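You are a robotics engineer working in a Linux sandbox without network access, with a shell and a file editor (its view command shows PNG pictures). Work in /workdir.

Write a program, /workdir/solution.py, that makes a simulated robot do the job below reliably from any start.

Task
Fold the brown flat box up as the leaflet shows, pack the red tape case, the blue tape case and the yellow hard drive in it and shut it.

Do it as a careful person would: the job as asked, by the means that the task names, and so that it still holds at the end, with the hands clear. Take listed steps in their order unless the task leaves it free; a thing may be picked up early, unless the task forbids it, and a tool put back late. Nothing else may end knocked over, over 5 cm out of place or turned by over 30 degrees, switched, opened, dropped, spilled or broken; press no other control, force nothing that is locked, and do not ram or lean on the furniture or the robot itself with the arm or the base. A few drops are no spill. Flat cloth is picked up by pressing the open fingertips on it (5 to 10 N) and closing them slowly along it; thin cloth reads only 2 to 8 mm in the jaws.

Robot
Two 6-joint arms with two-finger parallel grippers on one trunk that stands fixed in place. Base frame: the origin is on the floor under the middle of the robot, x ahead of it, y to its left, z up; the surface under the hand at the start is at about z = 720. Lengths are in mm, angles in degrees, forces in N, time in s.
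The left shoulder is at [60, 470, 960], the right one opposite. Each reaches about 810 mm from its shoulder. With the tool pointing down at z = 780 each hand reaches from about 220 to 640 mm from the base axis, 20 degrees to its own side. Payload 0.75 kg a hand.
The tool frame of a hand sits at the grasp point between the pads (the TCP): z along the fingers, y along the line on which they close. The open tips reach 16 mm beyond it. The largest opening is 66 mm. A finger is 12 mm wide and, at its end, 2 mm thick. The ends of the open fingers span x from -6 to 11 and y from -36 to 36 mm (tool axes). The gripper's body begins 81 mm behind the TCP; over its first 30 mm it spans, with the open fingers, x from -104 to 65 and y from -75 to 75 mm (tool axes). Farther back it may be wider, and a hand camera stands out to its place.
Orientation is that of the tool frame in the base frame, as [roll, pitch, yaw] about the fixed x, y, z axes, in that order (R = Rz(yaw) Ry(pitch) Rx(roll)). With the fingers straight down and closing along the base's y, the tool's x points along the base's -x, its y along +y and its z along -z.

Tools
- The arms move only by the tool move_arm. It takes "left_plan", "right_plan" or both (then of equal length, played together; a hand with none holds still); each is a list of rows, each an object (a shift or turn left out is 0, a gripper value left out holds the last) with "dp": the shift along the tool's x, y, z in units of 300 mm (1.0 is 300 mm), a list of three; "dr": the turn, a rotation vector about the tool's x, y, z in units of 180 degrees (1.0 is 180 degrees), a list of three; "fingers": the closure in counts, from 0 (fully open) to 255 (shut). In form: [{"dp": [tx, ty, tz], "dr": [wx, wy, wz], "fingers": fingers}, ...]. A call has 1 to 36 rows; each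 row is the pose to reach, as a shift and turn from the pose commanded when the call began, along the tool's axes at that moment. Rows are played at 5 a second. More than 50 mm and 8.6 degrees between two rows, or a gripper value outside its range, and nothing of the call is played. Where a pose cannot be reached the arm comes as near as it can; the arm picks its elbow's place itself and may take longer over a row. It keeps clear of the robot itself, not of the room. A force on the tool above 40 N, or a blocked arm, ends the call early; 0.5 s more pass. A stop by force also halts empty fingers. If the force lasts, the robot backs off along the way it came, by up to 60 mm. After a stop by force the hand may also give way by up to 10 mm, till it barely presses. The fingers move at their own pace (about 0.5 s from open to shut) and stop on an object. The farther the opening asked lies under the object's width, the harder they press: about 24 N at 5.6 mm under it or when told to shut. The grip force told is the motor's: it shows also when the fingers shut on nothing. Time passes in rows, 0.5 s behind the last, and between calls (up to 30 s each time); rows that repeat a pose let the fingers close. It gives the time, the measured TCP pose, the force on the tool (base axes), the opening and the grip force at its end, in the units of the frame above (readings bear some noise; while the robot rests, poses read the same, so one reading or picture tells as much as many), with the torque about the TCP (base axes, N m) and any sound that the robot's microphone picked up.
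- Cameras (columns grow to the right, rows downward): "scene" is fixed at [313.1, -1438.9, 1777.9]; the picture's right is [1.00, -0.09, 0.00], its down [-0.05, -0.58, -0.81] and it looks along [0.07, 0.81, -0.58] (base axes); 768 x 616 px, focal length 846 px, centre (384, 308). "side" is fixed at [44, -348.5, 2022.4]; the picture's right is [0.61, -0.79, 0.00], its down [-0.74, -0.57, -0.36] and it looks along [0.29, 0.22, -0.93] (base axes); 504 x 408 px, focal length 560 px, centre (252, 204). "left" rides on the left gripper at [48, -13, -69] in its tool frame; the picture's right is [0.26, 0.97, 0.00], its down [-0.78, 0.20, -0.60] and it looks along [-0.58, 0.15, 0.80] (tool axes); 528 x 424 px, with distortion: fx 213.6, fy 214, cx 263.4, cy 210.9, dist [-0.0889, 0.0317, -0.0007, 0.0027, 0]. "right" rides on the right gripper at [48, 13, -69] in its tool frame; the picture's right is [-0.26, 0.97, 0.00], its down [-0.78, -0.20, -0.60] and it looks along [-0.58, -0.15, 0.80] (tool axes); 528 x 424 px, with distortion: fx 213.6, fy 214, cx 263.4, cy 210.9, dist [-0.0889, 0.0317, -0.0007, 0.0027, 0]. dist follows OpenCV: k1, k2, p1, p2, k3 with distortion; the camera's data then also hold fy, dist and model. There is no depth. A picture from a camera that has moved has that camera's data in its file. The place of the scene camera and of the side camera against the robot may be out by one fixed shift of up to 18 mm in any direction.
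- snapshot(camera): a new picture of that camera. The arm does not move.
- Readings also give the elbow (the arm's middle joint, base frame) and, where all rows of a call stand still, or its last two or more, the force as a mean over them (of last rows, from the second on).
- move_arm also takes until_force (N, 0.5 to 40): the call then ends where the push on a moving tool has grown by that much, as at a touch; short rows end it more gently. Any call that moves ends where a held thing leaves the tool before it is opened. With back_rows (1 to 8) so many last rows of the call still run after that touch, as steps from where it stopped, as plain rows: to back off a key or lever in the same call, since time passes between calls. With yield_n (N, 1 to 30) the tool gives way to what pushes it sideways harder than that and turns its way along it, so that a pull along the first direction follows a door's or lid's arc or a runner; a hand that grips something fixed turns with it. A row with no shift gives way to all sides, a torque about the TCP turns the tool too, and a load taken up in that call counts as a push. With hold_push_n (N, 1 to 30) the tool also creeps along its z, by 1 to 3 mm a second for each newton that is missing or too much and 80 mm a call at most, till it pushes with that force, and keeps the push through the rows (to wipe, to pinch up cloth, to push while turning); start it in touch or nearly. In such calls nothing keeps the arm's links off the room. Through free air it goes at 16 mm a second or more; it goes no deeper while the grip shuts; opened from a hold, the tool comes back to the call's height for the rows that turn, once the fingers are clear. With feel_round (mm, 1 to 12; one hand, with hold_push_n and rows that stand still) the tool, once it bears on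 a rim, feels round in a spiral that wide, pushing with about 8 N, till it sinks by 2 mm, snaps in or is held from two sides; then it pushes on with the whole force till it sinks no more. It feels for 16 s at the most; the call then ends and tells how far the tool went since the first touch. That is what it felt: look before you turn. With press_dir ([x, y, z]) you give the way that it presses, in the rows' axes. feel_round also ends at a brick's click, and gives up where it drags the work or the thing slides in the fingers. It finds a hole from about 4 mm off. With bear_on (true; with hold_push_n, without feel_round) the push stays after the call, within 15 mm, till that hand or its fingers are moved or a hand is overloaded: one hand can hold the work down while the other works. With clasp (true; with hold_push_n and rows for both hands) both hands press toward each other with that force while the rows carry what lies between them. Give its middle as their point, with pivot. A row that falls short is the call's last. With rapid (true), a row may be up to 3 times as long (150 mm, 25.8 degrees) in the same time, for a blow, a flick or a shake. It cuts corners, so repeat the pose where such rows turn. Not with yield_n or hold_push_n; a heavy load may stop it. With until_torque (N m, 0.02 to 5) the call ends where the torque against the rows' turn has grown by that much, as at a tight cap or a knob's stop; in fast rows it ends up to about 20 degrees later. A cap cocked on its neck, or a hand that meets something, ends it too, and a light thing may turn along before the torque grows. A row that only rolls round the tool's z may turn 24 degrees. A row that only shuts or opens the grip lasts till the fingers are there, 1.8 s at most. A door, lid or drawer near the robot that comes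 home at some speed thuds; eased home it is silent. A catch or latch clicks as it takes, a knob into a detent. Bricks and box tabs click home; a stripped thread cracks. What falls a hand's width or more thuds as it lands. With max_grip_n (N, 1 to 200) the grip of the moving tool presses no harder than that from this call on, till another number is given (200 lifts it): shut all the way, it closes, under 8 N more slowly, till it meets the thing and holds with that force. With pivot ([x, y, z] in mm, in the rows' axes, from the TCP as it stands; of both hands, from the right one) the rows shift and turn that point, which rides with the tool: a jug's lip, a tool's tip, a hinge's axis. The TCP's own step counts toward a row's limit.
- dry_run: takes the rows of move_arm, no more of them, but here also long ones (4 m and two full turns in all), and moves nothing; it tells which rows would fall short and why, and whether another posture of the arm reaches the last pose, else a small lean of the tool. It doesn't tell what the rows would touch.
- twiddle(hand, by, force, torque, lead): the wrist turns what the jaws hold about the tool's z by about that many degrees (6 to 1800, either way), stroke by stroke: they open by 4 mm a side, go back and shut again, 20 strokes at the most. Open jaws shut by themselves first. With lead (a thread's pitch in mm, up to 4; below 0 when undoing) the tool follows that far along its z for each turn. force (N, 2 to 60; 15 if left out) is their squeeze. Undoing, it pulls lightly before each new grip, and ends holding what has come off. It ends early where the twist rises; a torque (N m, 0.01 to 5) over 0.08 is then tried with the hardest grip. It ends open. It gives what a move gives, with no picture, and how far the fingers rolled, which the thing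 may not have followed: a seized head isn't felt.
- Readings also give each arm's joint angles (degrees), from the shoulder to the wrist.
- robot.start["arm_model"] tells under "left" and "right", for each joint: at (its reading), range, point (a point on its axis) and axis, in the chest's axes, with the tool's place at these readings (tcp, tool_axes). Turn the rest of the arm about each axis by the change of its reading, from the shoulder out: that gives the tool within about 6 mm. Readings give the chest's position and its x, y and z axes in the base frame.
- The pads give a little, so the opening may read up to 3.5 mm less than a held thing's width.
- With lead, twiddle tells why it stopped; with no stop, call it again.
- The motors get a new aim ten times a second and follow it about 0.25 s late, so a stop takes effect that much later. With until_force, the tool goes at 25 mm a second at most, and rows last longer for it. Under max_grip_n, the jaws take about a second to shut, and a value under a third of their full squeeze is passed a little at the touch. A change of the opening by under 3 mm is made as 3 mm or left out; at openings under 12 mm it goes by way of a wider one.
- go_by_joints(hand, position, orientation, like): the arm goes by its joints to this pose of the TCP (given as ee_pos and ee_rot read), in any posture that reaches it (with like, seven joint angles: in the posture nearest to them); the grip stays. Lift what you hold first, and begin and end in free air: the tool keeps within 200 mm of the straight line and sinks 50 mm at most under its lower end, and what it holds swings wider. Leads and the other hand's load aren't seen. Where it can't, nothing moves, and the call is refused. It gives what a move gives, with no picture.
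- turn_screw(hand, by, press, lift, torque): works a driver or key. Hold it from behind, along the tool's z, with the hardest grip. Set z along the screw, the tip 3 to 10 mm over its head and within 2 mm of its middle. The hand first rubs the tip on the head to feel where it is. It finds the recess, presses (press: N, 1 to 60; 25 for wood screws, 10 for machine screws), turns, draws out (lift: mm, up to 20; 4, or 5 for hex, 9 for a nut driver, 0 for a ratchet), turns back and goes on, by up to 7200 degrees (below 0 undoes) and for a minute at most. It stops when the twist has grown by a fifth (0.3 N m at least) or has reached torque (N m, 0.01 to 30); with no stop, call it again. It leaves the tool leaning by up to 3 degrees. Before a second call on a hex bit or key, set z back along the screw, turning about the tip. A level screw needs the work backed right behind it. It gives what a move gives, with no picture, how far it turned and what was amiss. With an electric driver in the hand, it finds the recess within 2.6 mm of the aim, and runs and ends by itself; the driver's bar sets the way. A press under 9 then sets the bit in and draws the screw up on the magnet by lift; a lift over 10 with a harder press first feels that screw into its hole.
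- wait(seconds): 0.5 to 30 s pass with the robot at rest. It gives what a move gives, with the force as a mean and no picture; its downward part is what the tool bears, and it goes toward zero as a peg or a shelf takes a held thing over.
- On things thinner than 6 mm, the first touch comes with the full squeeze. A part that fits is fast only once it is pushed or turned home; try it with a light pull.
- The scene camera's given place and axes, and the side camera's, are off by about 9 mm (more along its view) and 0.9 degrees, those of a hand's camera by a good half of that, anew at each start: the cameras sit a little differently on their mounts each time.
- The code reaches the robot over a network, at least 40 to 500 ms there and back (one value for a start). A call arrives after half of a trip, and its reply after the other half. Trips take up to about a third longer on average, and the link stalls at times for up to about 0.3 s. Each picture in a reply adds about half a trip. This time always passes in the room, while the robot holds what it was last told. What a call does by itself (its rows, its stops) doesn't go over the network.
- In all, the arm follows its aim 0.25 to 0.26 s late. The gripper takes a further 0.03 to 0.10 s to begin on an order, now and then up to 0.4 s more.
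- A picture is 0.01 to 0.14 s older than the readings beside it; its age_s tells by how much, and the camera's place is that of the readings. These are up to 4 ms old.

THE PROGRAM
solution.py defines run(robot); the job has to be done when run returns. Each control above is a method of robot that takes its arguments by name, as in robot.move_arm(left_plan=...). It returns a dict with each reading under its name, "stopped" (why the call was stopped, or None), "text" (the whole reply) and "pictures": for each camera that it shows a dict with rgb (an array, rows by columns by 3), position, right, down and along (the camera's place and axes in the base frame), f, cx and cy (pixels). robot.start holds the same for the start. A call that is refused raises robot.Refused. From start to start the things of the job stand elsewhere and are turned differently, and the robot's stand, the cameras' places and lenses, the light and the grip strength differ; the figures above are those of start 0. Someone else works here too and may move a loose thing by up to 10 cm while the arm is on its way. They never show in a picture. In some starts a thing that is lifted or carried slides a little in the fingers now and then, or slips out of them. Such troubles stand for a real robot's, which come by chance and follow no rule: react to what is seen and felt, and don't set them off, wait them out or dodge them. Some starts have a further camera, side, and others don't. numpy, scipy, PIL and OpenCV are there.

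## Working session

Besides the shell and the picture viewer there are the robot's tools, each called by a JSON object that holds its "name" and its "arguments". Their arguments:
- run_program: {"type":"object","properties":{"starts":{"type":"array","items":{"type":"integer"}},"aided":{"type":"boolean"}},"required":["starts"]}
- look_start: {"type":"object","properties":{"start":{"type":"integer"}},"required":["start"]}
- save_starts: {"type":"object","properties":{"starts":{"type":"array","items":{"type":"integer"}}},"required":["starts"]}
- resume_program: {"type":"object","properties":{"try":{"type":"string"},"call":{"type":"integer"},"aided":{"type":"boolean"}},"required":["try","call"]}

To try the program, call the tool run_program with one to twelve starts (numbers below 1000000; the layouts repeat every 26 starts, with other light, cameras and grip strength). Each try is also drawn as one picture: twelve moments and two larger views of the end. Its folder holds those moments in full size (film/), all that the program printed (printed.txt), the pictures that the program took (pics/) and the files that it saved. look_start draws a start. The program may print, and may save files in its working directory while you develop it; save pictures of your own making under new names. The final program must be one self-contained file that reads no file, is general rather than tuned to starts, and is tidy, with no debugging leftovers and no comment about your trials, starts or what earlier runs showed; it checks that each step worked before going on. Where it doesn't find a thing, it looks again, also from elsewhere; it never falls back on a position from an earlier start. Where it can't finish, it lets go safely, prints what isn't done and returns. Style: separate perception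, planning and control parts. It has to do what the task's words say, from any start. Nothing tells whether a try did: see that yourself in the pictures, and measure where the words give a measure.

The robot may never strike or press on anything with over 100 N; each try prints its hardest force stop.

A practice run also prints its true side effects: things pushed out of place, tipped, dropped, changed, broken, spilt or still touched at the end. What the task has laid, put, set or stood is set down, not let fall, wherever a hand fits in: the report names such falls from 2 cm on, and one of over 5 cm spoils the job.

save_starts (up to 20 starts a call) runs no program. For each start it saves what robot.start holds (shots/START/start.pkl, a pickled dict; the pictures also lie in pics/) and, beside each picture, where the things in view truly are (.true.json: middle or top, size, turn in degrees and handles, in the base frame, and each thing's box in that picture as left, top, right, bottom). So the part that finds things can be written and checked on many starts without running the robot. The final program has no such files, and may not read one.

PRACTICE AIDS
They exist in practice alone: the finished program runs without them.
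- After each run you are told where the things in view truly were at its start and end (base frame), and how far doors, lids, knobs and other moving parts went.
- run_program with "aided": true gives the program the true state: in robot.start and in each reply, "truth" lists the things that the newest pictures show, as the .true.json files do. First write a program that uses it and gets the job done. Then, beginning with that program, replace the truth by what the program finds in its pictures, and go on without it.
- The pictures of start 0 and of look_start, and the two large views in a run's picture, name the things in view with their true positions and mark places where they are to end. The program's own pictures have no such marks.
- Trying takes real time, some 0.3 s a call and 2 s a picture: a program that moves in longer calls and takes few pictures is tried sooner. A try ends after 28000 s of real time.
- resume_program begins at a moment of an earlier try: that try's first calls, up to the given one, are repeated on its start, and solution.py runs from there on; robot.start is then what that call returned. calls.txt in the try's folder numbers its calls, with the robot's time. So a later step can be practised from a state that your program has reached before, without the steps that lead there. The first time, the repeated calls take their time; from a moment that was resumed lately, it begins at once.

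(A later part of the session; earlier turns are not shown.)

```bash
cd /workdir; cat src/70_hands.py src/85_pack.py src/90_run.py
```

```text
class Hands:
    """The moves that all steps share: going to the work, landing, holding the box down and sliding it."""

    def __init__(self, rig, eyes, scene):
        self.rig, self.eyes, self.scene = rig, eyes, scene
        self.arms = rig.arms
        self.hold = None        # the plan of the hand that holds the box down

    def on_box(self, keys):
        return [key.moved(self.scene.box) for key in keys]

    def travel(self, side, q, item=None):
        arm = self.arms[side]
        if np.abs(q - arm.aim - arm.offset).max() > 1.5:
            for stop in route(side, arm.joints, q, arm.gap, self.scene, self.arms[OTHER[side]].shape, item):
                self.rig.jump(side, stop)

    def park(self, side):
        self.travel(side, joints_for(side, PARK[side]))

    def clear_of(self, choice):
        """Parks the other hand if it is idle and in the way of a plan."""
        other = OTHER[choice.plan.side]
        if not (self.hold and self.hold.side == other) and choice.shape.distance_to_arm(self.arms[other].shape) < 55:
            self.park(other)

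    def go_to(self, choice, item=None):
        """Takes a hand to where its plan hovers."""
        self.clear_of(choice)
        self.travel(choice.plan.side, choice.joints[0], item)

    def land(self, side, key, press=0.0, within=1.5):
        """Comes down on a key from where the hand hovers."""
        if abs(key.gap - self.arms[side].wanted_gap) > 6:
            self.rig.grip(side, key.gap, rows=2)
        self.rig.follow(side, [key.above(HOVER), key.above(8)], step=20, max_grip_n=200)
        self.rig.settle(side, within)
        self.rig.follow(side, [key.above(4), key] + [key.pressing(press)] * (press > 0), step=4)

    def rise(self, side, gap=None, height=HOVER):
        key = self.arms[side].key.above(0)
        free = key._replace(gap=key.gap if gap is None else gap)
        self.rig.follow(side, [key, key.above(3), free.above(6), free.above(12), free.above(height)], step=20, max_grip_n=200)

    def let_go(self):
        if self.hold:
            side, self.hold = self.hold.side, None
            self.rise(side, height=HOVER + 15)

    def recover(self):
        """After a mishap: frees the hands and looks again."""
        self.come_free()
        self.inspect()

    def retire(self):
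        """Frees the hands and takes them away from the work."""
        for move in (self.come_free, lambda: self.park("left"), lambda: self.park("right")):
            try:
                move()
            except Mishap as mishap:
                print(f"clearing the hands: {mishap}")

    def come_free(self):
        """Opens the hands that are low, and lifts them."""
        self.hold = None
        for side, arm in self.arms.items():
            height = TABLE + 90 - apply(arm.pose, TIP)[2]
            if height > 0:
                arm.give_up()
                self.rise(side, min(arm.gap + 14, OPEN) if arm.gap > 2 else 0.0, max(height, 15))

    def spares_hold(self, choice):
        return not self.hold or (choice.plan.side != self.hold.side and choice.shape.distance_to_arm(self.arms[self.hold.side].shape) > 25)

    def look_round(self, target, creases, read):
        """Looks at a point of the box's frame, from one place after another, until the views can be read."""
        views, been = [], []
        for _ in range(4):
            shunned = np.vstack([*been, self.arms[self.hold.side].shape.hand if self.hold else np.zeros((0, 3))])
            plans = self.with_travel(view_plans(self.scene, target, creases, shunned))
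            choice = next(filter(self.spares_hold, Options(plans, self.scene).ranked(self.scene)), None)
            if choice:
                self.go_to(choice)
                if self.arms[choice.plan.side].gap < OPEN - 12:
                    self.rig.grip(choice.plan.side, OPEN, rows=1)
                been.append(apply(self.scene.box, choice.plan.style))
            views += self.eyes.views_of(apply(self.scene.box, target))
            if read(views):
                return True
            if not choice or len(been) > 1:
                self.let_go()
        return False

    def inspect(self, *touched):
        """Measures the box's place and its creases, above all those that were just worked on."""
        if not self.look_round(middle_of(self.scene, touched), touched, lambda views: self.eyes.study_box(views, touched)):
            print("the pictures leave doubt about the box")

    def find_item(self, name):
        """Measures where an item lies; if it is not where it was, looks all over the table."""
        scene = self.scene
        last = [apply(inv(scene.box), scene.items[name][:3, 3])] if name in scene.items else []
        for target in last + [[0, y, 0] for y in (-300, -100, 150)]:
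            if self.look_round(np.array(target), (), lambda views: self.eyes.place_item(name, views)):
                return
        raise Stuck(f"the {name} is not to be seen")

    def with_travel(self, plans):
        """The same plans, dearer by the way that each hand has to go."""
        def way(plan):
            distance, angle = apart(self.arms[plan.side].pose, self.scene.box @ plan.keys[0].pose)
            return min(distance / 150 + angle / 30, 3.0)
        return [plan._replace(cost=plan.cost + way(plan)) for plan in plans]

    def pick(self, step):
        """Picks the plans of a step, keeping the present hold if it will do. None if there are none."""
        step = step._replace(work=self.with_travel(step.plans(self.scene)))
        keeping = any(plan is self.hold for plan in step.hold)
        return keeping and Chooser(step._replace(hold=[self.hold]), self.scene).pick(self.scene, 3) or Chooser(step, self.scene).pick(self.scene)

    def prepare(self, step, *later):
        """Makes room for a step, and if it can for later ones too; sets the holding hand and brings the working
        one over its work. Gives that hand's plan."""
        moves = 0
        for _ in range(7):
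            pick = self.pick(step)
            if (not pick or pick.room < 2 and not moves) and (later and self.make_room([step, *later]) or self.make_room([step])):
                moves += 1
                continue
            if not pick:
                raise Mishap("no hand can get at the work")
            planned = self.scene.pose_of(step.item)
            if not (pick.hold and pick.hold.plan is self.hold):
                self.let_go()
                if pick.hold and not self.take_hold(pick.hold, planned):
                    continue
            if self.arrive(pick.work, planned, step.item):
                return pick.work.plan
            self.let_go()
        raise Mishap("things do not stay where they are seen")

    def arrive(self, choice, planned, item=None):
        """Takes a hand over its work and looks. Tells whether the box, or the item, is still where it was."""
        self.go_to(choice, item)
        views = self.eyes.views_of(apply(self.arms[choice.plan.side].pose, TIP + [0, 0, HOVER]))
        if item and not self.eyes.place_item(item, views):
            self.find_item(item)
            return False
        if not item and not self.eyes.check_box(views):
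            self.inspect()
            return False
        distance, angle = apart(planned, self.scene.pose_of(item))
        return distance < 14 and angle < (8 if item else 4)

    def take_hold(self, choice, planned):
        if not self.arrive(choice, planned):
            return False
        self.land(choice.plan.side, self.on_box(choice.plan.keys)[-1], press=HOLD, within=4)
        self.hold = choice.plan
        return True

    def make_room(self, steps):
        """Slides the box to the nearest place that leaves these steps enough room. Tells whether there is one."""
        grips = list(wall_grip_plans(self.scene))
        found = better_place(self.scene, steps, self.with_travel(grips or FLOOR_HANDLES), turning=bool(grips))
        if found:
            way, choice = found
            self.let_go()
            if self.arrive(choice, self.scene.box):
                self.slide_box(choice.plan.side, choice.plan.keys[1], way, press=0 if grips else HOLD)
        return bool(found)

    def slide_box(self, side, key, way, press):
        self.land(side, key.moved(self.scene.box), press=press, within=3)
        if not press:
            self.rig.grip(side, 0)
        self.rig.follow(side, [key.pressing(press).moved(lying(place)) for place in way], step=16, turn=4, fingers=False)
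        self.scene.move_box(lying(way[-1]))
        self.rig.grip(side, key.gap, rows=2)
        self.rise(side)
        self.inspect()


FLOOR_HANDLES = [plan for plan in hold_plans([(0, 0), (60, 0)]) if plan.cost < 3.5]


class Worker:
    """What the parts of the job share."""

    def __init__(self, hands):
        self.hands, self.rig, self.eyes, self.scene = hands, hands.rig, hands.eyes, hands.scene
        self.angles = hands.scene.angles

    def until(self, done, attempt, what, tries):
        """Repeats an attempt until the pictures show that it is done."""
        for _ in range(tries):
            if done():
                return
            try:
                attempt()
            except Mishap as mishap:
                print(f"{what}: {mishap}")
                self.hands.recover()
        if not done():
            raise Stuck(f"could not {what}")


class Surveyor(Worker):
    """The first look round: it calibrates arms and cameras on the flat blank, and finds the other things."""

    def survey(self):
        self.mapped = False
        self.until(lambda: self.mapped, self.attempt, "make out the flat box", 3)
        for name in ITEM_SIZES:
            if name not in self.scene.items:
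                self.hands.find_item(name)

    def attempt(self):
        hands, eyes = self.hands, self.eyes
        found = eyes.find_blank()
        for side in SIDES:
            hands.park(side)
        if not found:
            return eyes.begin_survey()
        eyes.calibrate_by(*eyes.fixed)
        eyes.find_leaflet()
        for side in SIDES:
            for choice in survey_choices(self.scene, side, 7):
                hands.travel(side, choice.joints[0])
                eyes.calibrate_by(side)
            hands.park(side)
        eyes.calibrate_by(*eyes.fixed)
        if not eyes.blank_stayed() or not eyes.calibrated():
            return eyes.begin_survey()
        eyes.map_table()
        self.mapped = True
class Packer(Worker):
    """Lays the three items side by side on the floor of the box."""

    def pack(self):
        *cases, drive = ITEM_SIZES
        for name, x in zip(cases, SLOTS):
            self.until(lambda: self.lies_in_box(name) and self.corners(name)[:, 0].dot([x] * 4) > 140 * abs(x),
                       lambda: self.bring(name, x), f"pack the {name}", 6)
        self.until(lambda: self.lies_in_box(drive), lambda: self.bring_between(drive, cases), f"pack the {drive}", 6)

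    def corners(self, name):
        """The corners of an item's underside, in the box's frame."""
        length, width, _ = ITEM_SIZES[name]
        return apply(inv(self.scene.box) @ self.scene.items[name], grid((-0.5, 0.5), (-0.5, 0.5), [0]) * [length, width, 0])

    def lies_in_box(self, name):
        corners = self.corners(name)
        lengthwise = np.ptp(corners[:, 0]) < ITEM_SIZES[name][1] + 22
        return lengthwise and (np.abs(corners - [0, PACKED_Y, CARD]) < [95, 66, 5]).all()

    def lane(self, cases):
        """The middle and the width of the free strip between the tape cases."""
        high, low = self.corners(cases[0])[:, 0].min(), self.corners(cases[1])[:, 0].max()
        return (high + low) / 2, high - low

    def bring_between(self, name, cases):
        if self.lane(cases)[1] < SPREAD + 2 and name not in self.scene.packed:
            self.spread()
        self.bring(name, self.lane(cases)[0])

    def spread(self):
        plan = self.hands.prepare(Step(list(spread_plans())))
        self.hands.land(plan.side, self.hands.on_box(plan.keys)[-1]._replace(gap=0.0))
        for gap in (30, 44, SPREAD):
            self.rig.grip(plan.side, gap, rows=2)
        self.hands.rise(plan.side, 44)
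        for name in list(self.scene.packed):
            self.hands.find_item(name)

    def bring(self, name, x):
        hands, rig, scene, width = self.hands, self.rig, self.scene, ITEM_SIZES[name][1]
        goal = lying([x, PACKED_Y, 90], CARD)
        plan = hands.prepare(Step(lambda there: list(carry_plans(there, name, goal)), item=name))
        side, (grip, turn), arm = plan.side, plan.style, rig.arms[plan.side]
        turn += wrap(place_of(scene.box @ goal)[2] - place_of(scene.items[name])[2] - turn, 180)
        way = [Key(T @ grip, 0.0) for T in carrying_way(scene.items[name], scene.box @ goal, turn)]
        hands.land(side, way[0]._replace(gap=OPEN))
        rig.grip(side, 0, rows=4)
        self.check_hold(arm, name)
        rig.follow(side, way[1:-1], step=14, fingers=False, carrying=True)
        self.check_hold(arm, name)
        self.eyes.check_box(self.eyes.views_of(scene.box[:3, 3]))
        end = scene.box @ goal @ pose(R=rz(180 * round((place_of(way[-1].pose @ inv(grip))[2] - place_of(scene.box @ goal)[2]) / 180)))
        key = Key(end @ grip, 0.0)
        rig.follow(side, [key.above(56), key.above(22)], fingers=False, carrying=True)
        rig.settle(side, 1.5)
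        rig.follow(side, [key.above(6), key.pressing(2)], step=6, fingers=False, carrying=True)
        scene.items[name] = end
        rig.grip(side, width + 7)
        hands.rise(side, height=HOVER + 10)
        hands.find_item(name)

    @staticmethod
    def check_hold(arm, name):
        if abs(arm.gap - ITEM_SIZES[name][1] + 1.5) > 5:
            raise Mishap(f"the {name} is not in the hand")
def job(hands):
    """The steps of the job, in their order."""
    folder = Folder(hands)
    return {"look round": Surveyor(hands).survey, "fold the sides up": folder.fold_sides,
            "turn the ears in": folder.fold_ears, "lock the front wall": folder.close_front,
            "bend the lid's flaps": folder.crease_lid_flaps, "square the back ears": folder.square_back_ears,
            "raise the back wall": folder.raise_lid, "pack the box": Packer(hands).pack, "shut the box": folder.shut}


def run(robot):
    rig, scene = Rig(robot), Scene()
    hands = Hands(rig, Eyes(rig, scene, robot.start), scene)
    steps = job(hands)
    try:
        for what, step in list(steps.items()):
            step()
            del steps[what]
        print("The box is folded, packed and shut.")
    except (Stuck, Mishap) as trouble:
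        print(f"Stopped: {trouble}. Not done: {', '.join(steps)}.")
    hands.retire()
```

```bash
cd /workdir; cat src/80_fold.py
```

```text
# ======================================================================================================
# The job
# ======================================================================================================

SQUEEZE, EDGE_PINCH = 8, 11
PINCH_DEPTHS = {"side": 4.0, "top": 4.0, "wing": 5.0, "tuck": 6.0}     # a flat flap is held by jaws so much narrower
SETTING = 8.0       # seconds for which a crease is held bent, so that it springs back less


def spring_back(angle):
    """Where a crease comes to rest after it has been bent to this angle."""
    return max(0.62 * angle - 8, 0.0)


class Folder(Worker):
    """The folding steps of the leaflet."""

    # ---- sides, wings and the tuck flap

    def fold_flap(self, name, goal, end):
        def attempt():
            plan = self.hands.prepare(Step(list(flap_plans(name, self.scene.bend(name), end))))
            self.roll_flap(plan.side, plan.style, name, end)
            self.hands.inspect(name)

        self.until(lambda: self.scene.bend(name) >= goal, attempt, f"fold the {name} up", 9)

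    def fold_sides(self):
        for name in ("right side", "left side"):
            self.fold_flap(name, 85, 160)

    def crease_lid_flaps(self):
        """The wings and the tuck flap are bent while the lid lies flat, where a finger can hold it down."""
        for name in ("right wing", "left wing"):
            self.fold_flap(name, 87, 150)
        self.fold_flap("tuck", 45, 100)

    def roll_flap(self, side, jaws, name, end):
        arm, length, rest = self.rig.arms[side], flap_length(name), max(self.scene.bend(name), 0.0)
        start = flap_start(jaws, length, rest)
        self.hands.land(side, start.moved(self.scene.box), press=9 if rest <= FLAT else 14)
        try:
            roll = flap_roll(jaws, length, rest, start.gap - 5, end)
            if rest <= FLAT:
                self.lift_flat_flap(side, jaws, name, rest)
            else:
                self.turn_raised_flap(side, roll)
            self.angles[name] = max(spring_back(max(roll)), rest)
        except Mishap as mishap:
            print(f"the {name}: {mishap}")
        arm.wanted_gap = arm.gap
        if arm.gap > 14 or rest > FLAT:
            keys = flap_release(jaws, inv(self.scene.box) @ arm.pose, min(arm.gap, OPEN))
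            self.rig.follow(side, self.hands.on_box(keys), max_grip_n=200)
        self.hands.rise(side)

    def lift_flat_flap(self, side, jaws, name, rest):
        """The jaws feel for the edge gently, and then keep their opening, so that they cannot snap shut."""
        arm, length = self.rig.arms[side], flap_length(name)
        self.rig.grip(side, 0, force=EDGE_PINCH, rows=1)
        if arm.gap < length - 5:
            raise Mishap("the finger missed the edge")
        keys = self.hands.on_box(flap_roll(jaws, length, rest, arm.gap, 180).values())
        out = (self.scene.box @ jaws.crease)[:3, 0]
        shift = pose(out * ((apply(arm.pose, TIP) - apply(keys[0].pose, TIP)) @ out))
        self.scene.box, keys = shift @ self.scene.box, [key.moved(shift) for key in keys]
        self.rig.follow(side, keys[:2], turn=3, fingers=False)
        if arm.gap < length - 6:
            raise Mishap("the edge slipped")
        arm.wanted_gap = arm.gap - PINCH_DEPTHS[name.split()[-1]]
        self.rig.follow(side, keys[2:], turn=9, fingers=False, max_grip_n=200)

    def turn_raised_flap(self, side, roll):
        tight = lambda low, high, by: self.hands.on_box([key._replace(gap=key.gap - by) for angle, key in roll.items()
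                                                         if low <= angle < high])
        self.rig.follow(side, tight(0, 113, 5), turn=5, max_grip_n=SQUEEZE)
        if max(roll) >= 113:
            self.rig.follow(side, tight(113, 180, 2.5), max_grip_n=200)
            self.rig.call("wait", seconds=SETTING)

    # ---- the ears

    def ear_step(self, name):
        return Step(list(ear_plans(name, self.angles[name])), HOLDS)

    def fold_ears(self):
        def attempt():
            plan = self.hands.prepare(*(self.ear_step(ear) for ear in ears[ears.index(name):]))
            way = lambda *span: self.hands.on_box(ear_way(name, plan.style, np.linspace(*span)))
            keys = way(self.angles[name] - 8, EAR_END, 14)
            self.rig.grip(plan.side, EAR_GAP, rows=1)
            self.rig.follow(plan.side, [keys[0].above(HOVER + 10), keys[0].above(15)], step=20)
            self.rig.follow(plan.side, keys, dwell=10)
            back = way(EAR_END, 62, 5)
            self.rig.follow(plan.side, back + [back[-1].above(HOVER + 10)], step=20)
            self.angles[name] = 78.0
            self.hands.inspect(name)

        ears = sorted(EARS, key=lambda name: "front" in name)
        for name in ears:
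            self.until(lambda: self.angles[name] >= 62, attempt, f"turn the {name} in", 4)
        self.hands.let_go()

    # ---- the front

    def front_locked(self):
        return self.angles["front"] > 80 and self.scene.bend("top") > 165

    def close_front(self):
        def attempt():
            self.fold_flap("top", 56, 122)
            self.until(lambda: self.angles["front"] >= 16, self.lift_front, "lift the front wall", 3)
            rest = self.angles["front"]
            self.roll_front(self.hands.prepare(Step(list(front_plans(rest)), REAR_HOLDS)).style, rest)
            self.hands.inspect("front", "top", "inner")

        self.until(self.front_locked, attempt, "lock the front wall", 5)

    def lift_front(self):
        top = self.scene.bend("top")
        jaws = self.hands.prepare(Step(list(front_lift_plans(top)), REAR_HOLDS), Step(list(front_plans(28)), REAR_HOLDS)).style
        keys = self.hands.on_box(front_lift(jaws, top))
        self.rig.grip("left", keys[0].gap, rows=1)
        self.rig.follow("left", [backed_off(keys[0], 60), keys[0]], step=15)
        self.rig.grip("left", 0)
        self.rig.follow("left", keys[1:] + keys[-1:] * 5 + [keys[4], backed_off(keys[3], 0)], step=8, fingers=False)
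        self.rig.grip("left", 34, rows=2)
        self.rig.follow("left", [backed_off(keys[3], 50)], step=20, fingers=False)
        self.angles["front"] = 28.0
        self.hands.inspect("front", "top")

    def roll_front(self, jaws, rest):
        hands, rig, side = self.hands, self.rig, "left"
        keys, squeeze = hands.on_box(front_raise(jaws, rest) + front_roll(jaws)), Squeeze.of(jaws)
        rig.grip(side, OPEN, rows=1)
        rig.follow(side, keys[:2], step=20)
        rig.settle(side, 2.0)
        rig.follow(side, keys[2:], step=8)
        rig.follow(side, hands.on_box(squeeze.down), step=4, dwell=2)
        rig.follow(side, hands.on_box(squeeze.shut), step=3, dwell=3)
        for _ in range(4):
            if rig.arms[side].gap > 13:
                rig.follow(side, hands.on_box(squeeze.rock), step=4, dwell=2)
        rig.follow(side, hands.on_box(squeeze.seat), step=4, dwell=2)
        rig.grip(side, 0, force=12)
        self.angles.update(front=90.0, top=85.0, inner=95.0)
        rig.follow(side, [rig.arms[side].key.above(2)])
        rig.grip(side, 30, rows=2)
        hands.rise(side, 30)

    # ---- the back wall and the lid

    def square_back_ears(self):
        def attempt():
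            plan = self.hands.prepare(Step(list(ear_squaring_plans(name, self.angles[name])), HOLDS))
            way = lambda *span: self.hands.on_box(ear_squaring(name, plan.style, np.linspace(*span)))
            end = next(ends)
            keys = way(self.angles[name] - 16, end, 10)
            self.hands.land(plan.side, keys[0], within=2)
            self.rig.follow(plan.side, keys[1:])
            self.rig.settle(plan.side, 2)
            back = way(end, 76, 6)
            self.rig.follow(plan.side, back + [back[-1].above(HOVER)], step=20)
            self.angles[name] = 92.0
            self.hands.inspect(name)

        for name in ("right back ear", "left back ear"):
            ends = iter(SQUARE_END + np.array([0, 5, 8]))
            self.until(lambda: self.angles[name] >= 85, attempt, f"square the {name}", 3)

    def raise_lid(self):
        def attempt():
            rest = self.angles["back"]
            plan = self.hands.prepare(Step(list(lid_lift_plans(rest)), HOLDS))
            side, end = plan.side, plan.style[3]
            way = lambda *span: self.hands.on_box(lid_lift(plan.style, np.linspace(*span)))
            first = way(rest, rest, 1)[0]._replace(push=NO_PUSH)
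            self.rig.grip(side, first.gap, rows=1)
            self.rig.follow(side, [backed_off(first, HOVER), first], step=20)
            self.rig.grip(side, 0, force=16)
            self.rig.follow(side, way(rest, end, 12)[1:], step=20, fingers=False, dwell=10)
            back = [key._replace(push=NO_PUSH) for key in way(end, spring_back(end), 5)]
            self.rig.follow(side, back, step=20, fingers=False)
            self.rig.grip(side, first.gap, rows=2)
            self.rig.follow(side, [backed_off(back[-1], 45)], step=20)
            self.angles["back"] = spring_back(end)
            self.hands.inspect("back", "lid")

        self.until(lambda: self.angles["back"] > 25, attempt, "raise the back wall", 3)
        self.hands.let_go()

    def lid_turn(self):
        return self.angles["back"] + self.angles["lid"]

    def shut(self):
        attempt = lambda: self.press_lid() if self.lid_turn() > AJAR + 4 else self.lower_lid()
        self.until(lambda: self.lid_turn() > 176, attempt, "shut the lid", 5)

    def lower_lid(self):
        hands, rig, rest, right = self.hands, self.rig, self.lid_turn(), self.rig.arms["right"]
        jaws = hands.prepare(Step(list(lid_sweep_plans(rest)), list(stop_plans(self.angles["tuck"])))).style
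        way = lambda *span: hands.on_box(lid_sweep(jaws, np.linspace(*span)))
        keys, plan, stop = way(rest - 22, 142, 16), hands.hold, rig.arms["left"].key.above(0)
        rig.grip("right", 0, rows=1)
        rig.follow("right", [backed_off(keys[0], 110), keys[0].above(0), *keys[1:]], step=15)
        hands.hold = None
        rig.follow("left", [stop, stop.above(4), backed_off(stop.above(4), 70)], step=20)
        aim = AJAR - 6
        for _ in range(4):
            rig.follow("right", way(aim, aim, 1), step=4)
            turn = turn_under(jaws, inv(self.scene.box) @ right.pose, right.gap)
            if AJAR - 7 < turn < AJAR + 2:
                break
            aim += AJAR - 3 - turn
        self.angles.update(back=90.0, lid=turn - 90)
        print("turn", turn)
        self.eyes.study_box(self.eyes.views_of(apply(self.scene.box, middle_of(self.scene, ["tuck"]))), ("lid", "tuck"))
        self.tuck_in(plan.style, jaws)

    def tuck_in(self, jaws, sweeping):
        """The left hand bends the tuck flap in against the right one, and takes the lid down with it."""
        rig, rest, turn, box = self.rig, self.angles["tuck"], self.lid_turn(), self.scene.box
        left, right, across, extra = rig.arms["left"], rig.arms["right"], box[:3, 1], 0.0
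        backstop = right.key

        def push(*keys, **options):
            keys = [key.moved(pose(across * extra) @ box) for key in keys]
            stops = [backstop._replace(push=-across * (key.push @ across) - 3 * UP) for key in keys]
            rig.follow_both({"left": keys, "right": stops}, step=5, **options)

        clear = on_tuck(jaws, turn, rest - 30, 16).moved(box)
        rig.grip("left", clear.gap, rows=1)
        rig.follow("left", [backed_off(clear, 30), clear], step=20)
        rig.settle("left", 2.5)
        push(on_tuck(jaws, turn, rest, 16), on_tuck(jaws, turn, (rest + TUCK_IN) / 2, 16, (-9, -3)),
             on_tuck(jaws, AJAR, TUCK_IN, 0, (-11, -3)), dwell=2)
        for _ in range(3):
            short = (right.miss - left.miss) @ across - extra
            print("short", short)
            if short < 2.5:
                break
            extra += short
            push(on_tuck(jaws, AJAR, TUCK_IN, 0, (-11, -3)))
        for _ in range(3):
            push(on_tuck(jaws, TUCKED, TUCK_IN, 0, (-11, -6)))
            if left.miss[2] < 7:
                break
            extra += 4
            push(on_tuck(jaws, AJAR, TUCK_IN, 0, (-11, -3)))
        key, home = left.key.above(0), on_shut_lid(jaws).moved(box)
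        behind = self.hands.on_box(lid_sweep(sweeping, [TUCKED - 3]))[0]
        rig.follow_both({"left": [key.above(2), backed_off(key.above(2), 34)], "right": [backstop.above(0), behind]})
        rig.grip("left", 0)
        rig.follow("left", [home.above(42), home.above(24)], step=20)
        rig.follow("left", [home.above(12).pressing(6), home.pressing(12)], step=5)
        rig.call("wait", seconds=30)
        rig.follow("right", [right.key.above(0), backed_off(right.key, 45)])
        self.release_lid("left")

    def release_lid(self, side):
        self.hands.rise(side)
        self.angles.update(back=88.0, lid=91.0, tuck=88.0)
        self.hands.inspect("back", "lid", "tuck")

    def press_lid(self):
        plan = self.hands.prepare(Step(list(lid_press_plans())))
        key = self.hands.on_box(plan.keys)[-1]
        self.rig.grip(plan.side, 0, rows=1)
        self.rig.follow(plan.side, [key.above(HOVER + 25), key.above(35)], step=20)
        self.rig.follow(plan.side, [key.above(20).pressing(6), key.pressing(14)], step=5)
        self.rig.call("wait", seconds=20)
        self.release_lid(plan.side)


HOLDS = list(hold_plans([(0, 0), (0, -40), (0, 45), (45, 0), (-45, 0), (50, -35), (-50, -35)]))
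REAR_HOLDS = list(hold_plans([(0, 30), (0, 48), (40, 40), (-40, 40)], ["right"]))
```

```bash
cd /workdir; cat src/50_motions.py
```

```text
# ======================================================================================================
# Planning: the motions of the hands, in the frame of the thing they work on
# ======================================================================================================

NO_PUSH = np.zeros(3)
HOVER = 55.0


class Key(NamedTuple):
    """A moment of a motion: the tool's pose, its opening, and the force that the tip at tool y = 'at' exerts."""
    pose: np.ndarray
    gap: float
    push: np.ndarray = NO_PUSH
    at: float = 0.0

    def moved(self, T):
        return self._replace(pose=T @ self.pose, push=T[:3, :3] @ self.push)

    def above(self, height):
        return self._replace(pose=raised(self.pose, height), push=NO_PUSH)

    def pressing(self, force):
        return self._replace(push=-UP * force)

    def toward(self, other, t):
        return Key(blend(self.pose, other.pose, t), *(a + (b - a) * t for a, b in zip(self[1:], other[1:])))


def backed_off(key, distance):
    return Key(key.pose @ pose([0, 0, -distance]), key.gap)


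class Plan(NamedTuple):
    """One way to do a step: the hand, the keys it passes (the first is where it hovers), what made them, and
    the panels that it must not touch."""
    side: str
    keys: list
    cost: float = 0.0
    style: object = None
    avoid: tuple = ()


class Jaws(NamedTuple):
    """Open jaws across a crease. Points are (out, up) from the crease; a positive tilt leans the hand inward."""
    crease: np.ndarray
    flip: int
    lean: float

    def inner_at(self, point, tilt, gap, push=(0, 0)):
        across = np.array([cos(tilt), 0, sin(tilt)])
        middle = np.array([point[0], 0, point[1] + 6 * abs(sin(self.lean))]) + across * gap / 2
        R = axes([sin(tilt), 0, -cos(tilt)], across * self.flip) @ ry(self.lean * self.flip)
        return Key(tips_at(middle, R), gap, np.array([push[0], 0.0, push[1]]), -self.flip * gap / 2).moved(self.crease)

    def outer_at(self, point, tilt, gap, push=(0, 0)):
        return self.inner_at(np.subtract(point, gap * heading(tilt)), tilt, gap, push)._replace(at=self.flip * gap / 2)

    def between(self, inner, outer, press=0.0):
        span = np.subtract(outer, inner)
        return self.inner_at(inner, atan2(span[1], span[0]), np.linalg.norm(span), (0, -press))


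def jaw_styles(crease, alongs, leans=(0, 15, -15)):
    """The ways to set jaws across a crease, each with its cost; the first place along it is the best."""
    for along, flip, lean in itertools.product(alongs, (1, -1), leans):
        yield Jaws(crease_frame(crease, along), flip, lean), abs(along - alongs[0]) / 15 + abs(lean) / 3


def on_flap(radius, angle):
    """A point of a flap's outer face."""
    return np.array([0, CARD / 2]) + radius * heading(angle) + CARD / 2 * heading(angle - 90)


# ---- one flap, one hand: the inner fingertip holds the box down and the outer one turns the flap

PRESS = 19.0
FLAT = 10.0         # up to this angle a flap's edge has to be pinched at the very tip
MOST_TILT = 49.0
FLAP_PLACES = {"side": (0, 30, -30), "wing": (205,), "tuck": (0, 40, -40), "top": (0, 20, -20)}


def flap_start(jaws, length, rest):
    """Jaws round a flap: one tip inside the crease, the other at the table beyond the flap's edge."""
    outer = on_flap(length, rest)[0] + 5
    return jaws.between((-7, CARD), (outer, 0)) if rest <= FLAT else jaws.between((max(outer - 64, -length), CARD), (outer, 2))


def flap_roll(jaws, length, rest, gap, end):
    """The hand rolls about the inner tip and closes, so that the flap's edge keeps its place on the outer finger.

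    'gap' is the opening at which that finger meets the edge. Gives the keys of the roll by the flap's angle.
    """
    inner = np.array([on_flap(length, rest)[0] - gap, CARD])
    first, end = length * sin(rest) - 2 * (rest > FLAT), rest + 46 if rest <= FLAT else end
    keys, tilt = {}, 0.0
    for angle in np.linspace(rest, end, int((end - rest) / 5) + 2):
        span = on_flap(length, angle) - inner
        depth = np.interp(angle, [rest, rest + 50], [first, min(first, -0.75 * inner[0], 0.35 * length)])
        sticking = atan2(span[1], span[0]) - np.degrees(np.arcsin(min(depth / np.linalg.norm(span), 1)))
        if sticking > MOST_TILT and angle < 98:
            break
        tilt = min(max(sticking, tilt), MOST_TILT) if keys else sticking
        gap, normal = span @ heading(tilt) - 0.078 * (span @ heading(tilt + 90)), heading(angle - 90)
        if angle - tilt > 80:
            gap = max(gap, (on_flap(0, angle) - inner) @ normal / (heading(tilt) @ normal))
        keys[angle] = jaws.inner_at(inner, tilt, gap, (-4, -PRESS - 2) if rest <= FLAT else (0, -PRESS))
    return keys


def flap_release(jaws, tool, gap):
    """From a tool pose and opening, the jaws open and right themselves while the inner tip holds the box.

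    A fingertip that is lifted off at a steep slant takes the card along.
    """
    inner, outer = apply(inv(jaws.crease) @ tool, TIP + np.outer([-1, 1], [0, jaws.flip * max(gap, 1) / 2, 0]))
    tilt, steps = atan2(*(outer - inner)[[2, 0]]), np.linspace(0, 1, int(OPEN - gap) // 7 + 3)
    return [jaws.inner_at((inner[0], CARD), np.interp(t, [0.4, 1], [tilt, min(tilt, 28)]), gap + (OPEN - gap) * t, (0, -13))
            for t in steps]


def flap_plans(name, rest, end):
    length = flap_length(name)
    for jaws, cost in jaw_styles(name, FLAP_PLACES[name.split()[-1]]):
        start = flap_start(jaws, length, rest)
        roll = list(flap_roll(jaws, length, rest, start.gap - 5, end).values())
        free = flap_release(jaws, roll[-1].pose, roll[-1].gap)[-1]
        keys = [start.above(HOVER), start, *roll[::-5][::-1], free.above(HOVER)]
        yield from (Plan(side, keys, cost, jaws) for side in SIDES)


# ---- shut fingers as a stick: to hold the box down, to drag it, to shut the lid

def stick_styles(tilts, spins=(0, 90, 180, 270), bearings=range(0, 360, 45)):
    """Orientations of a shut hand that leans by a tilt toward a bearing, each with its cost."""
    for tilt in tilts:
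        for bearing, spin in itertools.product(bearings if tilt else (0, 45), spins):
            yield rz(bearing) @ ry(tilt) @ DOWN @ rz(spin), tilt / 10


def stick_on(point, R):
    """A shut hand whose tip just touches this point of a level face."""
    return Key(tips_at(np.asarray(point, float) + UP * 6 * abs(R[2, 0]), R), 0.0)


HOLD = 13.0


def hold_plans(places, sides=SIDES):
    """A stick on the box's floor; the first place is the best."""
    for place in places:
        rank = np.linalg.norm(np.subtract(place, places[0])) / 25
        for R, cost in stick_styles((0, 22, 38)):
            key = stick_on([*place, CARD], R)
            yield from (Plan(side, [key.above(HOVER + 15), key], cost + rank, None, WALLS) for side in sides)


# ---- an ear: jaws astride it turn with it. They push it low down, or the side wall would tip and jam it

EAR_GAP, EAR_END = 26.0, 128.0


def ear_way(name, style, angles):
    across, along = -1 if "left" in name else 1, -1 if "front" in name else 1
    (lean, flip), keys = style, []
    outward = lambda angle: np.array([across * cos(angle), along * sin(angle), 0])
    for angle in angles:
        R = lean @ axes(-UP, flip * outward(min(angle, 15 + 0.66 * angle)))
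        gap = np.interp(angle, [60, 100], [EAR_GAP, max(14, 44 * np.hypot(*lean[:2, 2]))])
        outer = np.array([101.5 * across, 73.2 * along, 9 + 6 * abs(R[2, 0])]) + 43 * outward(angle + 90) + 1.5 * outward(angle)
        keys.append(Key(tips_at(outer - flip * R[:, 1] * gap / 2, R), gap))
    return keys


def ear_plans(name, rest):
    across, along = -1 if "left" in name else 1, -1 if "front" in name else 1
    for tilt, slant, flip in itertools.product((0, 15, 26, 35), (0, -15, -30, 12), (1, -1)):
        lean = from_rotvec(tilt * np.cross(UP, [across * sin(slant), along * cos(slant), 0]))
        keys = ear_way(name, (lean, flip), np.linspace(rest - 8, EAR_END, 5))
        for side in SIDES if tilt or not slant else ():
            yield Plan(side, [keys[0].above(HOVER + 10), *keys, keys[2].above(HOVER + 10)], tilt / 10 + abs(slant) / 20, (lean, flip))


# ---- a back ear has to stand square, or the back wall catches under it. A stick bends it on, once the sides are fast

SQUARE_END = 169.0


def ear_squaring(name, R, angles):
    across = -1 if "left" in name else 1
    outward = lambda angle: np.array([across * cos(angle), sin(angle), 0])
    skin = (np.vstack([FINGER_SKIN, FINGER_SKIN * [1, -1, 1]]) - TIP) @ R.T
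    skin = skin[skin[:, 2] < 19]
    return [Key(tips_at([101.5 * across, 73.2, 24] + 38 * outward(angle + 90)
                        + (CARD / 2 - (skin @ outward(angle)).min()) * outward(angle), R), 0.0) for angle in angles]


def ear_squaring_plans(name, rest):
    for R, cost in stick_styles((0, 20, 35)):
        keys = ear_squaring(name, R, np.linspace(rest - 16, SQUARE_END - 12, 4))
        keys = [keys[0].above(HOVER), *keys, keys[1].above(HOVER)]
        yield from (Plan(side, keys, cost, R, (PANELS[name].parent,)) for side in SIDES)


# ---- the front: wall, wall top and inner wall roll over the ears

FRONT_LEANS = (0, 12, -12, 24, -24, 34, -34)


def on_inner_wall(bend, radius):
    """A point of the inner wall's outer face while the front wall stands; 'bend' is that of both upper creases."""
    return (np.array([0, CARD / 2 + 42.9]) + 6.9 * heading(90 + min(bend, 90))
            + radius * heading(90 + bend) + CARD / 2 * heading(bend))


def front_lift(jaws, top):
    """Jaws that hold the raised inner wall draw the front wall up from the table."""
    keys = []
    for angle in np.linspace(0, 60, 7):
        slope = max(top, 42) + angle * 0.8
        middle = np.array([0, CARD / 2]) + 42.9 * heading(angle) + 25 * heading(slope)
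        keys.append(jaws.inner_at(middle - 15 * heading(slope - 90), slope - 90, 30.0, min(angle, 8) * heading(angle + 90)))
    return keys


def front_lift_plans(top):
    for jaws, cost in jaw_styles("front", (0, 20, -20), FRONT_LEANS):
        keys = front_lift(jaws, top)
        yield Plan("left", [backed_off(keys[0], 60), keys[0], keys[3], keys[-1], backed_off(keys[3], 50)], cost, jaws)


BACKING = 24.0      # the height at which a fingertip backs the standing front wall


def front_raise(jaws, rest):
    """Jaws that lean outward take the bent front between them, and the lower tip raises the wall."""
    tilt = np.interp(rest, [20, 50], [-32, -40])
    under = on_flap(41, rest) + 9 * heading(tilt)
    under[1] = max(under[1], 3.0)
    keys = [jaws.outer_at(under + back * heading(90 + tilt), tilt, OPEN) for back in (75, 20, 0)]
    for t in np.linspace(0, 1, 7):
        angle, radius = rest + (90 - rest) * t, np.interp(t, [0.3, 1], [33, BACKING])
        push = min(0.3 + 3 * t, 1) * 240 / radius * heading(angle + 90) - 4 * t * heading(angle)
        keys.append(jaws.outer_at(on_flap(radius, angle), tilt + (-52 - tilt) * t, OPEN, push))
    return keys


ROLL_PUSHES = {60: (-10, -3), 80: (-8, -7), 100: (-6, -10), 120: (-5, -12), 140: (-4, -12)}


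def front_roll(jaws):
    """The inner tip rolls the inner wall over, while the outer one backs the front wall."""
    keys = []
    for bend, (out, up) in ROLL_PUSHES.items():
        key = jaws.between(on_inner_wall(bend, 27), (CARD / 2, np.interp(bend, [80, 140], [BACKING, BACKING - 3])))
        keys.append(key._replace(push=jaws.crease[:3, :3] @ [out, 0, up], at=0.0))
    return keys


class Squeeze(NamedTuple):
    """The jaws take the rolled front at its foot, and draw the tabs over the floor into their slots."""
    down: list
    shut: list
    rock: list
    seat: list

    @classmethod
    def of(cls, jaws):
        def key(middle, gap, push, tilt=0):
            return jaws.inner_at(np.subtract(middle, gap / 2 * heading(tilt)), tilt, gap, push)._replace(at=0.0)
        return cls([key((-14, 13), 33, (0, -6)), key((-16, 4), 37, (0, -4))],
                   [key((-8, 4), 20, (6, 0)), key((-5, 5), 0, (14, 0))],
                   [key((-4, 6), 0, (14, 0), -9), key((-4, 6), 0, (14, 0), 2)],
                   [key((-4, 3), 0, (4, -11), 3)])


def front_plans(rest):
    for jaws, cost in jaw_styles("front", (0,), FRONT_LEANS):
        squeeze = Squeeze.of(jaws)
        keys = front_raise(jaws, rest)[::3] + front_roll(jaws)[::2] + squeeze.down[1:] + squeeze.seat
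        yield Plan("left", keys + [keys[-1].above(HOVER)], cost, jaws)


# ---- the back wall and the lid

def lid_lift(style, angles):
    """Fingertips that pinch a wing carry the lid round the back wall's crease; the wing turns between them."""
    (across, flip, least), frame, keys = style[:3], crease_frame("back"), []
    for angle in angles:
        pinch, slope = np.array([0, CARD / 2]) + 125 * heading(angle) + 17 * heading(angle + 90), max(least, angle + 50)
        push = (3 * heading(angle) + 2.5 * heading(angle + 90)) * min(angle / 10, 1)
        R = axes([-cos(slope), 0, -sin(slope)], [0, flip, 0])
        keys.append(Key(tips_at([pinch[0], -96 * across, pinch[1]], R), 28.0, np.array([push[0], 0, push[1]])).moved(frame))
    return keys


def lid_lift_plans(rest):
    for style in itertools.product((1, -1), (1, -1), (90, 72, 108), (90, 80, 70)):
        keys = lid_lift(style, np.linspace(rest, style[3], 4))
        keys = [backed_off(keys[0], HOVER), *keys, backed_off(keys[2], 45)]
        yield from (Plan(side, keys, abs(style[2] - 90) / 15 + (90 - style[3]) / 3, style) for side in SIDES)


def on_lid(turn, radius):
    """A point of the lid's outer face; 'turn' is the bend of the back wall's crease and the lid's together."""
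    return (np.array([0, CARD / 2]) + 43.1 * heading(min(turn, 90)) + radius * heading(turn)
            + CARD / 2 * heading(turn - 90))


AJAR = 160.0        # here the wings are in, and the tuck flap can still pass over the front wall
LID_MOMENT = 320.0  # N mm


def lid_sweep(jaws, turns):
    """One fingertip takes the lid over, and slides toward its crease; the other comes to stand behind the back wall."""
    keys, tilt = [], -36
    for turn in turns:
        radius = np.interp(turn, [95, 130], [105, 45])
        gap = np.interp(turn, [105, 135], [0, (CARD / 2 + 1 - on_lid(AJAR, 45)[0]) / cos(tilt)])
        keys.append(jaws.inner_at(on_lid(turn, radius), tilt, gap, LID_MOMENT / radius * heading(turn + 90)))
    return keys


def lid_sweep_plans(rest):
    for jaws, cost in jaw_styles("back", (0,)):
        keys = lid_sweep(jaws, np.linspace(rest - 22, AJAR, 6))
        yield Plan("right", [backed_off(keys[0], 110), *keys, backed_off(keys[-1], 50)], cost, jaws)


def turn_under(jaws, tool, gap):
    """How far the lid is turned while it bears on the inner fingertip of these jaws."""
    out, _, up = apply(inv(jaws.crease) @ tool, TIP - [0, jaws.flip * gap / 2, 0])
    return atan2(up - WALL - CARD / 2, out) % 360


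TUCK_TILT, TUCK_RADIUS, TUCK_IN, TUCKED = -40.0, 22.0, 103.0, 169.0


def lid_corner(turn):
    """The tuck flap's crease, seen from the front wall's."""
    return np.array([-153.0, WALL]) + 143 * heading(180 - turn)


def on_tuck(jaws, turn, bend, spare=0.0, push=(0, 0)):
    """Jaws round the lid's corner: the outer tip is on the tuck flap, the inner one on the lid or 'spare' from it."""
    along, normal = 180 - turn - bend, heading(270 - turn)
    point = TUCK_RADIUS * heading(along) + CARD / 2 * heading(along + 90)
    gap = (TUCK_RADIUS + CARD / 2) / -(heading(TUCK_TILT) @ normal) + spare
    return jaws.outer_at(lid_corner(turn) + point, TUCK_TILT, gap, push)._replace(at=0.0)


def on_shut_lid(jaws):
    return jaws.inner_at((-26, WALL + CARD / 2), -30, 0)


def stop_plans(tuck):
    """A shut hand that bears on the front wall's top, so that the box can neither tip nor slide. It can also tuck
    the flap in and press the lid home."""
    for jaws, cost in jaw_styles("front", (0,), FRONT_LEANS[:5]):
        key = jaws.inner_at((-2, WALL + CARD / 2), TUCK_TILT, 0)
        keys = [backed_off(key, 70), on_tuck(jaws, AJAR, tuck - 30, 16), on_tuck(jaws, TUCKED, TUCK_IN), on_shut_lid(jaws)]
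        yield Plan("left", [key.above(HOVER), *keys, key], cost, jaws)


def lid_press_plans():
    for R, cost in stick_styles((0, 20, 35)):
        key = stick_on([0, -48, WALL + CARD / 2], R)
        yield from (Plan(side, [key.above(HOVER + 25), key], cost) for side in SIDES)


# ---- packing: the tape cases go in with room for the fingers, and are pushed apart for the drive

SLOTS = (50.0, -50.0)       # where the tape cases are set down, along the box's x
PACKED_Y = 3.0
SPREAD = 55.0


def item_grips():
    """The ways to take an item across its width, in its own frame, each with its cost."""
    for lean, spin in itertools.product((0, 14, -14, 26, -26, 36, -36), (0, 180)):
        yield tips_at([0, 0, 8], ry(lean) @ DOWN @ rz(spin)), abs(lean) / 8


def carrying_way(start, goal, turn):
    """The poses of an item from where it lies to where it is to lie. It goes no higher than it must."""
    a, b = np.array([*start[:3, 3], place_of(start)[2]]), np.array([*goal[:3, 3], place_of(start)[2] + turn])
    near = max(1 - 150 / np.linalg.norm(b[:2] - a[:2]), 0)
    stops = [(0, 0, a[2]), (0, 0, a[2] + 26), (near / 2, 0.4, TABLE + 46), (near, 0.8, TABLE + 60), (1, 1, TABLE + 60),
             (1, 1, b[2])]
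    return [lying([*(a + (b - a) * t)[:2], a[3] + turn * u], z) for t, u, z in stops]


def carry_plans(scene, name, goal):
    """Plans in the box's frame that take an item to a goal, which it may reach either way round."""
    start = inv(scene.box) @ scene.items[name]
    least = wrap(place_of(goal)[2] - place_of(start)[2], 180)
    for (grip, cost), turn in itertools.product(item_grips(), (least, least - 180 * np.sign(least))):
        way = [inv(scene.box) @ T @ grip for T in carrying_way(scene.items[name], scene.box @ goal, turn)]
        keys = [Key(raised(way[0], HOVER), OPEN), *(Key(T, 60.0) for T in way), Key(raised(way[-1], HOVER + 10), 60.0)]
        yield from (Plan(side, keys, cost + abs(turn) / 60, (grip, turn), ("lid", "tuck")) for side in SIDES)


def spread_plans():
    for grip, cost in item_grips():
        key = Key(lying([0, PACKED_Y, 90], CARD) @ grip, SPREAD)
        yield from (Plan(side, [key.above(HOVER + 10), key], cost, None, ("lid", "tuck")) for side in SIDES)


# ---- a standing wall as a handle

def wall_grip(jaws, angle):
    return jaws.outer_at(on_flap(24, angle) + 11 * heading(angle - 90), angle - 90, 25)


def wall_grip_plans(scene):
    for name in ("right side", "left side"):
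        if scene.angles[name] > 65:
            for jaws, cost in jaw_styles(name, (0, 35, -35), (0, 20, -20)):
                key = wall_grip(jaws, scene.angles[name])
                yield from (Plan(side, [key.above(HOVER), key], cost) for side in SIDES)


# ---- looking: the fingers hide the lower half of a hand's picture

CAMERA = np.array([48.0, 0.0, -70.0])
SIGHT = unit([-0.3, 0, 1])


def look_plans(target, distances=(250, 200), tilts=(0, 20, 38)):
    """Open hands whose cameras look at a point. The style of each is the camera's place."""
    for (R, cost), distance in itertools.product(stick_styles(tilts), distances):
        eye = np.asarray(target, float) - R @ SIGHT * distance
        key = Key(pose(eye - R @ CAMERA, R), OPEN)
        yield from (Plan(side, [key], cost / 4 + (distances[0] - distance) / 25, eye, tuple(PANELS)) for side in SIDES)
```

```bash
cd /workdir; cat src/60_control.py
```

```text
# ======================================================================================================
# Control
# ======================================================================================================

STIFFNESS = np.array([5.5, 3.4, 3.9, 1.6, 2.0, 1.0])    # N m for a degree


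def droop(side, q, load=np.zeros(6)):
    """How far each joint rests beyond its command, and how far friction holds it back, in degrees.

    Pressing down takes weight off the shoulder, and friction with it.
    """
    reach = np.linalg.norm((chain(side, q)[1] - SHOULDER[side])[:2])
    relief = np.clip(1 - load[1] / 7.5, 0.5, 1)
    return (np.array([0, 0.175 + 0.0026 * reach, 0.41, 0, 0, 0]),
            np.array([0.18, (0.025 + 0.0026 * reach) * relief, 0.46, 0.26, 0.33, 0.25]))


def read_pose(reply, side):
    R = Rotation.from_euler("xyz", reply[side + "_ee_rot"], degrees=True).as_matrix()
    return pose(reply[side + "_ee_pos"], R)


def read_joints(reply, side):
    """The six joint angles, refined by the tool's pose, which is read more finely."""
    q = np.delete(np.array(reply[side + "_joint angles"], float), 2)
    fine = joints_for(side, read_pose(reply, side), q)
    return fine if fine is not None and np.abs(fine - q).max() < 0.6 else q


class Row(NamedTuple):
    """What one hand is told for a fifth of a second."""
    command: np.ndarray
    gap: float

    def seen_from(self, start):
        step = inv(start) @ self.command
        return {"dp": list(step[:3, 3] / 300), "dr": list(rotvec(step[:3, :3]) / 180),
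                "fingers": int(round(np.clip(255 * (1 - self.gap / OPEN), 0, 255)))}


def playable(rows, last):
    """The rows of one call, with long ones divided, and how many of the given rows are done before each."""
    plan, done = [], [0]
    for index, row in enumerate(rows):
        count = 1 + int(max(max(np.divide(apart(last[side], row[side].command), (48, 8.3))) for side in row))
        plan += [{side: Row(blend(last[side], command, i / count), gap) for side, (command, gap) in row.items()}
                 for i in range(1, count + 1)]
        done += [index] * (count - 1) + [index + 1]
        last = {side: row[side].command for side in row}
    return plan[:36], done


class Arm:
    """One arm's readings, and the commands that make its soft joints reach a key."""

    def __init__(self, side, start):
        self.side = side
        self.offset = np.zeros(6)       # true joint angles less read ones
        self.read(start)
        self.wanted_gap = OPEN
        self.give_up()

    def read(self, reply):
        self.q = read_joints(reply, self.side)
        self.force = np.array(reply[self.side + "_contact_force"])
        self.gap = reply[self.side + "_finger_gap"]

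    def give_up(self):
        """Takes the arm as it stands for the aim, as the robot does after a stop."""
        self.aim, self.command = self.q.copy(), tool_pose(self.side, self.q)
        self.sense, self.load, self.push, self.at = np.zeros(6), np.zeros(6), NO_PUSH, 0.0

    @property
    def joints(self):
        return self.q + self.offset

    @property
    def pose(self):
        return tool_pose(self.side, self.joints)

    @property
    def key(self):
        return Key(tool_pose(self.side, self.aim + self.offset), self.wanted_gap, self.push, self.at)

    @property
    def shape(self):
        return ArmShape.at(self.side, [self.joints], self.gap)

    @property
    def miss(self):
        """How far the fingertips stand from where they should."""
        return apply(self.pose, TIP) - apply(self.key.pose, TIP)

    def row_for(self, key, fingers):
        q = joints_for(self.side, key.pose, self.aim + self.offset)
        if q is None or (q < JOINT_RANGE[:, 0] + 2).any() or (q > JOINT_RANGE[:, 1] - 2).any():
            raise Mishap(f"a pose is out of the {self.side} hand's reach")
        torque = jacobian(self.side, q, TIP + [0, key.at, 0]).T @ key.push * np.degrees(1e-3)
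        self.push, self.at, self.wanted_gap = key.push, key.at, key.gap if fingers else self.wanted_gap
        return Row(tool_pose(self.side, self.command_for_joints(q, torque / STIFFNESS)), self.wanted_gap)

    def command_for_joints(self, q, load):
        q = q - self.offset
        self.sense = np.clip(self.sense + (q + load - self.aim - self.load) / 0.15, -1, 1)
        self.aim, self.load = q, load
        sag, friction = droop(self.side, q, load)
        return q + load - sag + friction * self.sense

    def corrected_command(self):
        """The command that takes out what is left of each joint's error."""
        error = np.where(np.abs(self.aim - self.q) < 0.08, 0.0, self.aim - self.q)
        sag, friction = droop(self.side, self.aim, self.load)
        onward = joints_for(self.side, self.command, self.q) + error
        back = self.aim + self.load - sag + 0.8 * friction * np.sign(error)
        command = np.where(error * self.sense < 0, back, onward)
        self.sense = np.where(error != 0, np.sign(error), self.sense)
        return command


class Rig:
    """The robot's calls: keys in, rows out. A call that is stopped or refused raises Mishap."""

    def __init__(self, robot):
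        self.robot = robot
        self.arms = {side: Arm(side, robot.start) for side in SIDES}
        self.heard = ""

    def call(self, name, **arguments):
        try:
            reply = getattr(self.robot, name)(**arguments)
        except self.robot.Refused as refusal:
            raise Mishap(f"{name} was refused: {refusal}") from None
        if "left_ee_pos" in reply:
            for arm in self.arms.values():
                arm.read(reply)
        self.heard += " ".join(line for line in reply["text"].lower().splitlines() if line.startswith("heard"))
        return reply

    def picture(self, camera):
        return self.call("snapshot", camera=camera)["pictures"][camera]

    def jump(self, side, q):
        """Goes by the joints, through free air."""
        arm = self.arms[side]
        command = arm.command_for_joints(q, np.zeros(6))
        T, arm.push = tool_pose(side, command), NO_PUSH
        try:
            reply = self.call("go_by_joints", hand=side, position=list(T[:3, 3]), like=list(np.insert(command, 2, 0)),
                              orientation=list(Rotation.from_matrix(T[:3, :3]).as_euler("xyz", degrees=True)))
            if reply["stopped"]:
                raise Mishap(f"the {side} arm was stopped: {reply['stopped']}")
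        except Mishap:
            arm.give_up()
            raise
        arm.command = T

    def follow(self, side, keys, **options):
        self.follow_both({side: keys}, **options)

    def follow_both(self, ways, step=12.0, turn=7.0, dwell=0, fingers=True, **options):
        """Moves the hands in time through their keys (in the base frame), by about 'step' mm and 'turn' degrees a row."""
        rows, arms = [], {side: copy.copy(self.arms[side]) for side in ways}
        for keys in zip(*ways.values()):
            legs = [(arm, arm.key, key) for arm, key in zip(arms.values(), keys)]
            size = max(max(*np.divide(apart(last.pose, key.pose), (step, turn)), np.linalg.norm(key.push - last.push) / 7)
                       for _, last, key in legs)
            count = int(np.ceil(max(size, 1) - 0.05))
            for t in np.arange(1, count + 1) / count:
                rows.append({arm.side: arm.row_for(last.toward(key, t), fingers) for arm, last, key in legs})
        for side, arm in arms.items():
            vars(self.arms[side]).update(vars(arm))
        self.play(rows + rows[-1:] * dwell, **options)

    def grip(self, side, gap, force=200, rows=3):
        arm = self.arms[side]
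        arm.wanted_gap = gap
        self.play([{side: Row(arm.command, gap)}] * rows, max_grip_n=force)

    def settle(self, side, within=1.5):
        arm = self.arms[side]
        for _ in range(3):
            if np.linalg.norm(arm.miss) > within:
                self.play([{side: Row(tool_pose(side, arm.corrected_command()), arm.wanted_gap)}])

    def play(self, rows, carrying=False, **options):
        """Plays rows, each a Row for every hand that moves. Card that slides out of the jaws is no reason to stop."""
        arms, slips = [self.arms[side] for side in rows[0]], 0
        while rows:
            plan, done = playable(rows, {arm.side: arm.command for arm in arms})
            plans = {arm.side + "_plan": [row[arm.side].seen_from(arm.command) for row in plan] for arm in arms}
            try:
                reply = self.call("move_arm", **plans, **options)
                stop = reply["stopped"] or "out of reach" * ("out of reach" in reply["text"])
                if stop and (carrying or slips > 3 or "left the tool" not in stop):
                    raise Mishap(f"a move ended early: {stop}")
            except Mishap:
                for arm in arms:
                    arm.give_up()
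                raise
            for arm in arms:
                arm.command = read_pose(reply, arm.side) if stop else plan[-1][arm.side].command
            stopped_in = re.search(r"row (\d+)", stop)
            rows = rows[done[int(stopped_in[1]) - 1 if stopped_in else len(plan)]:]
            slips += bool(stop)
```

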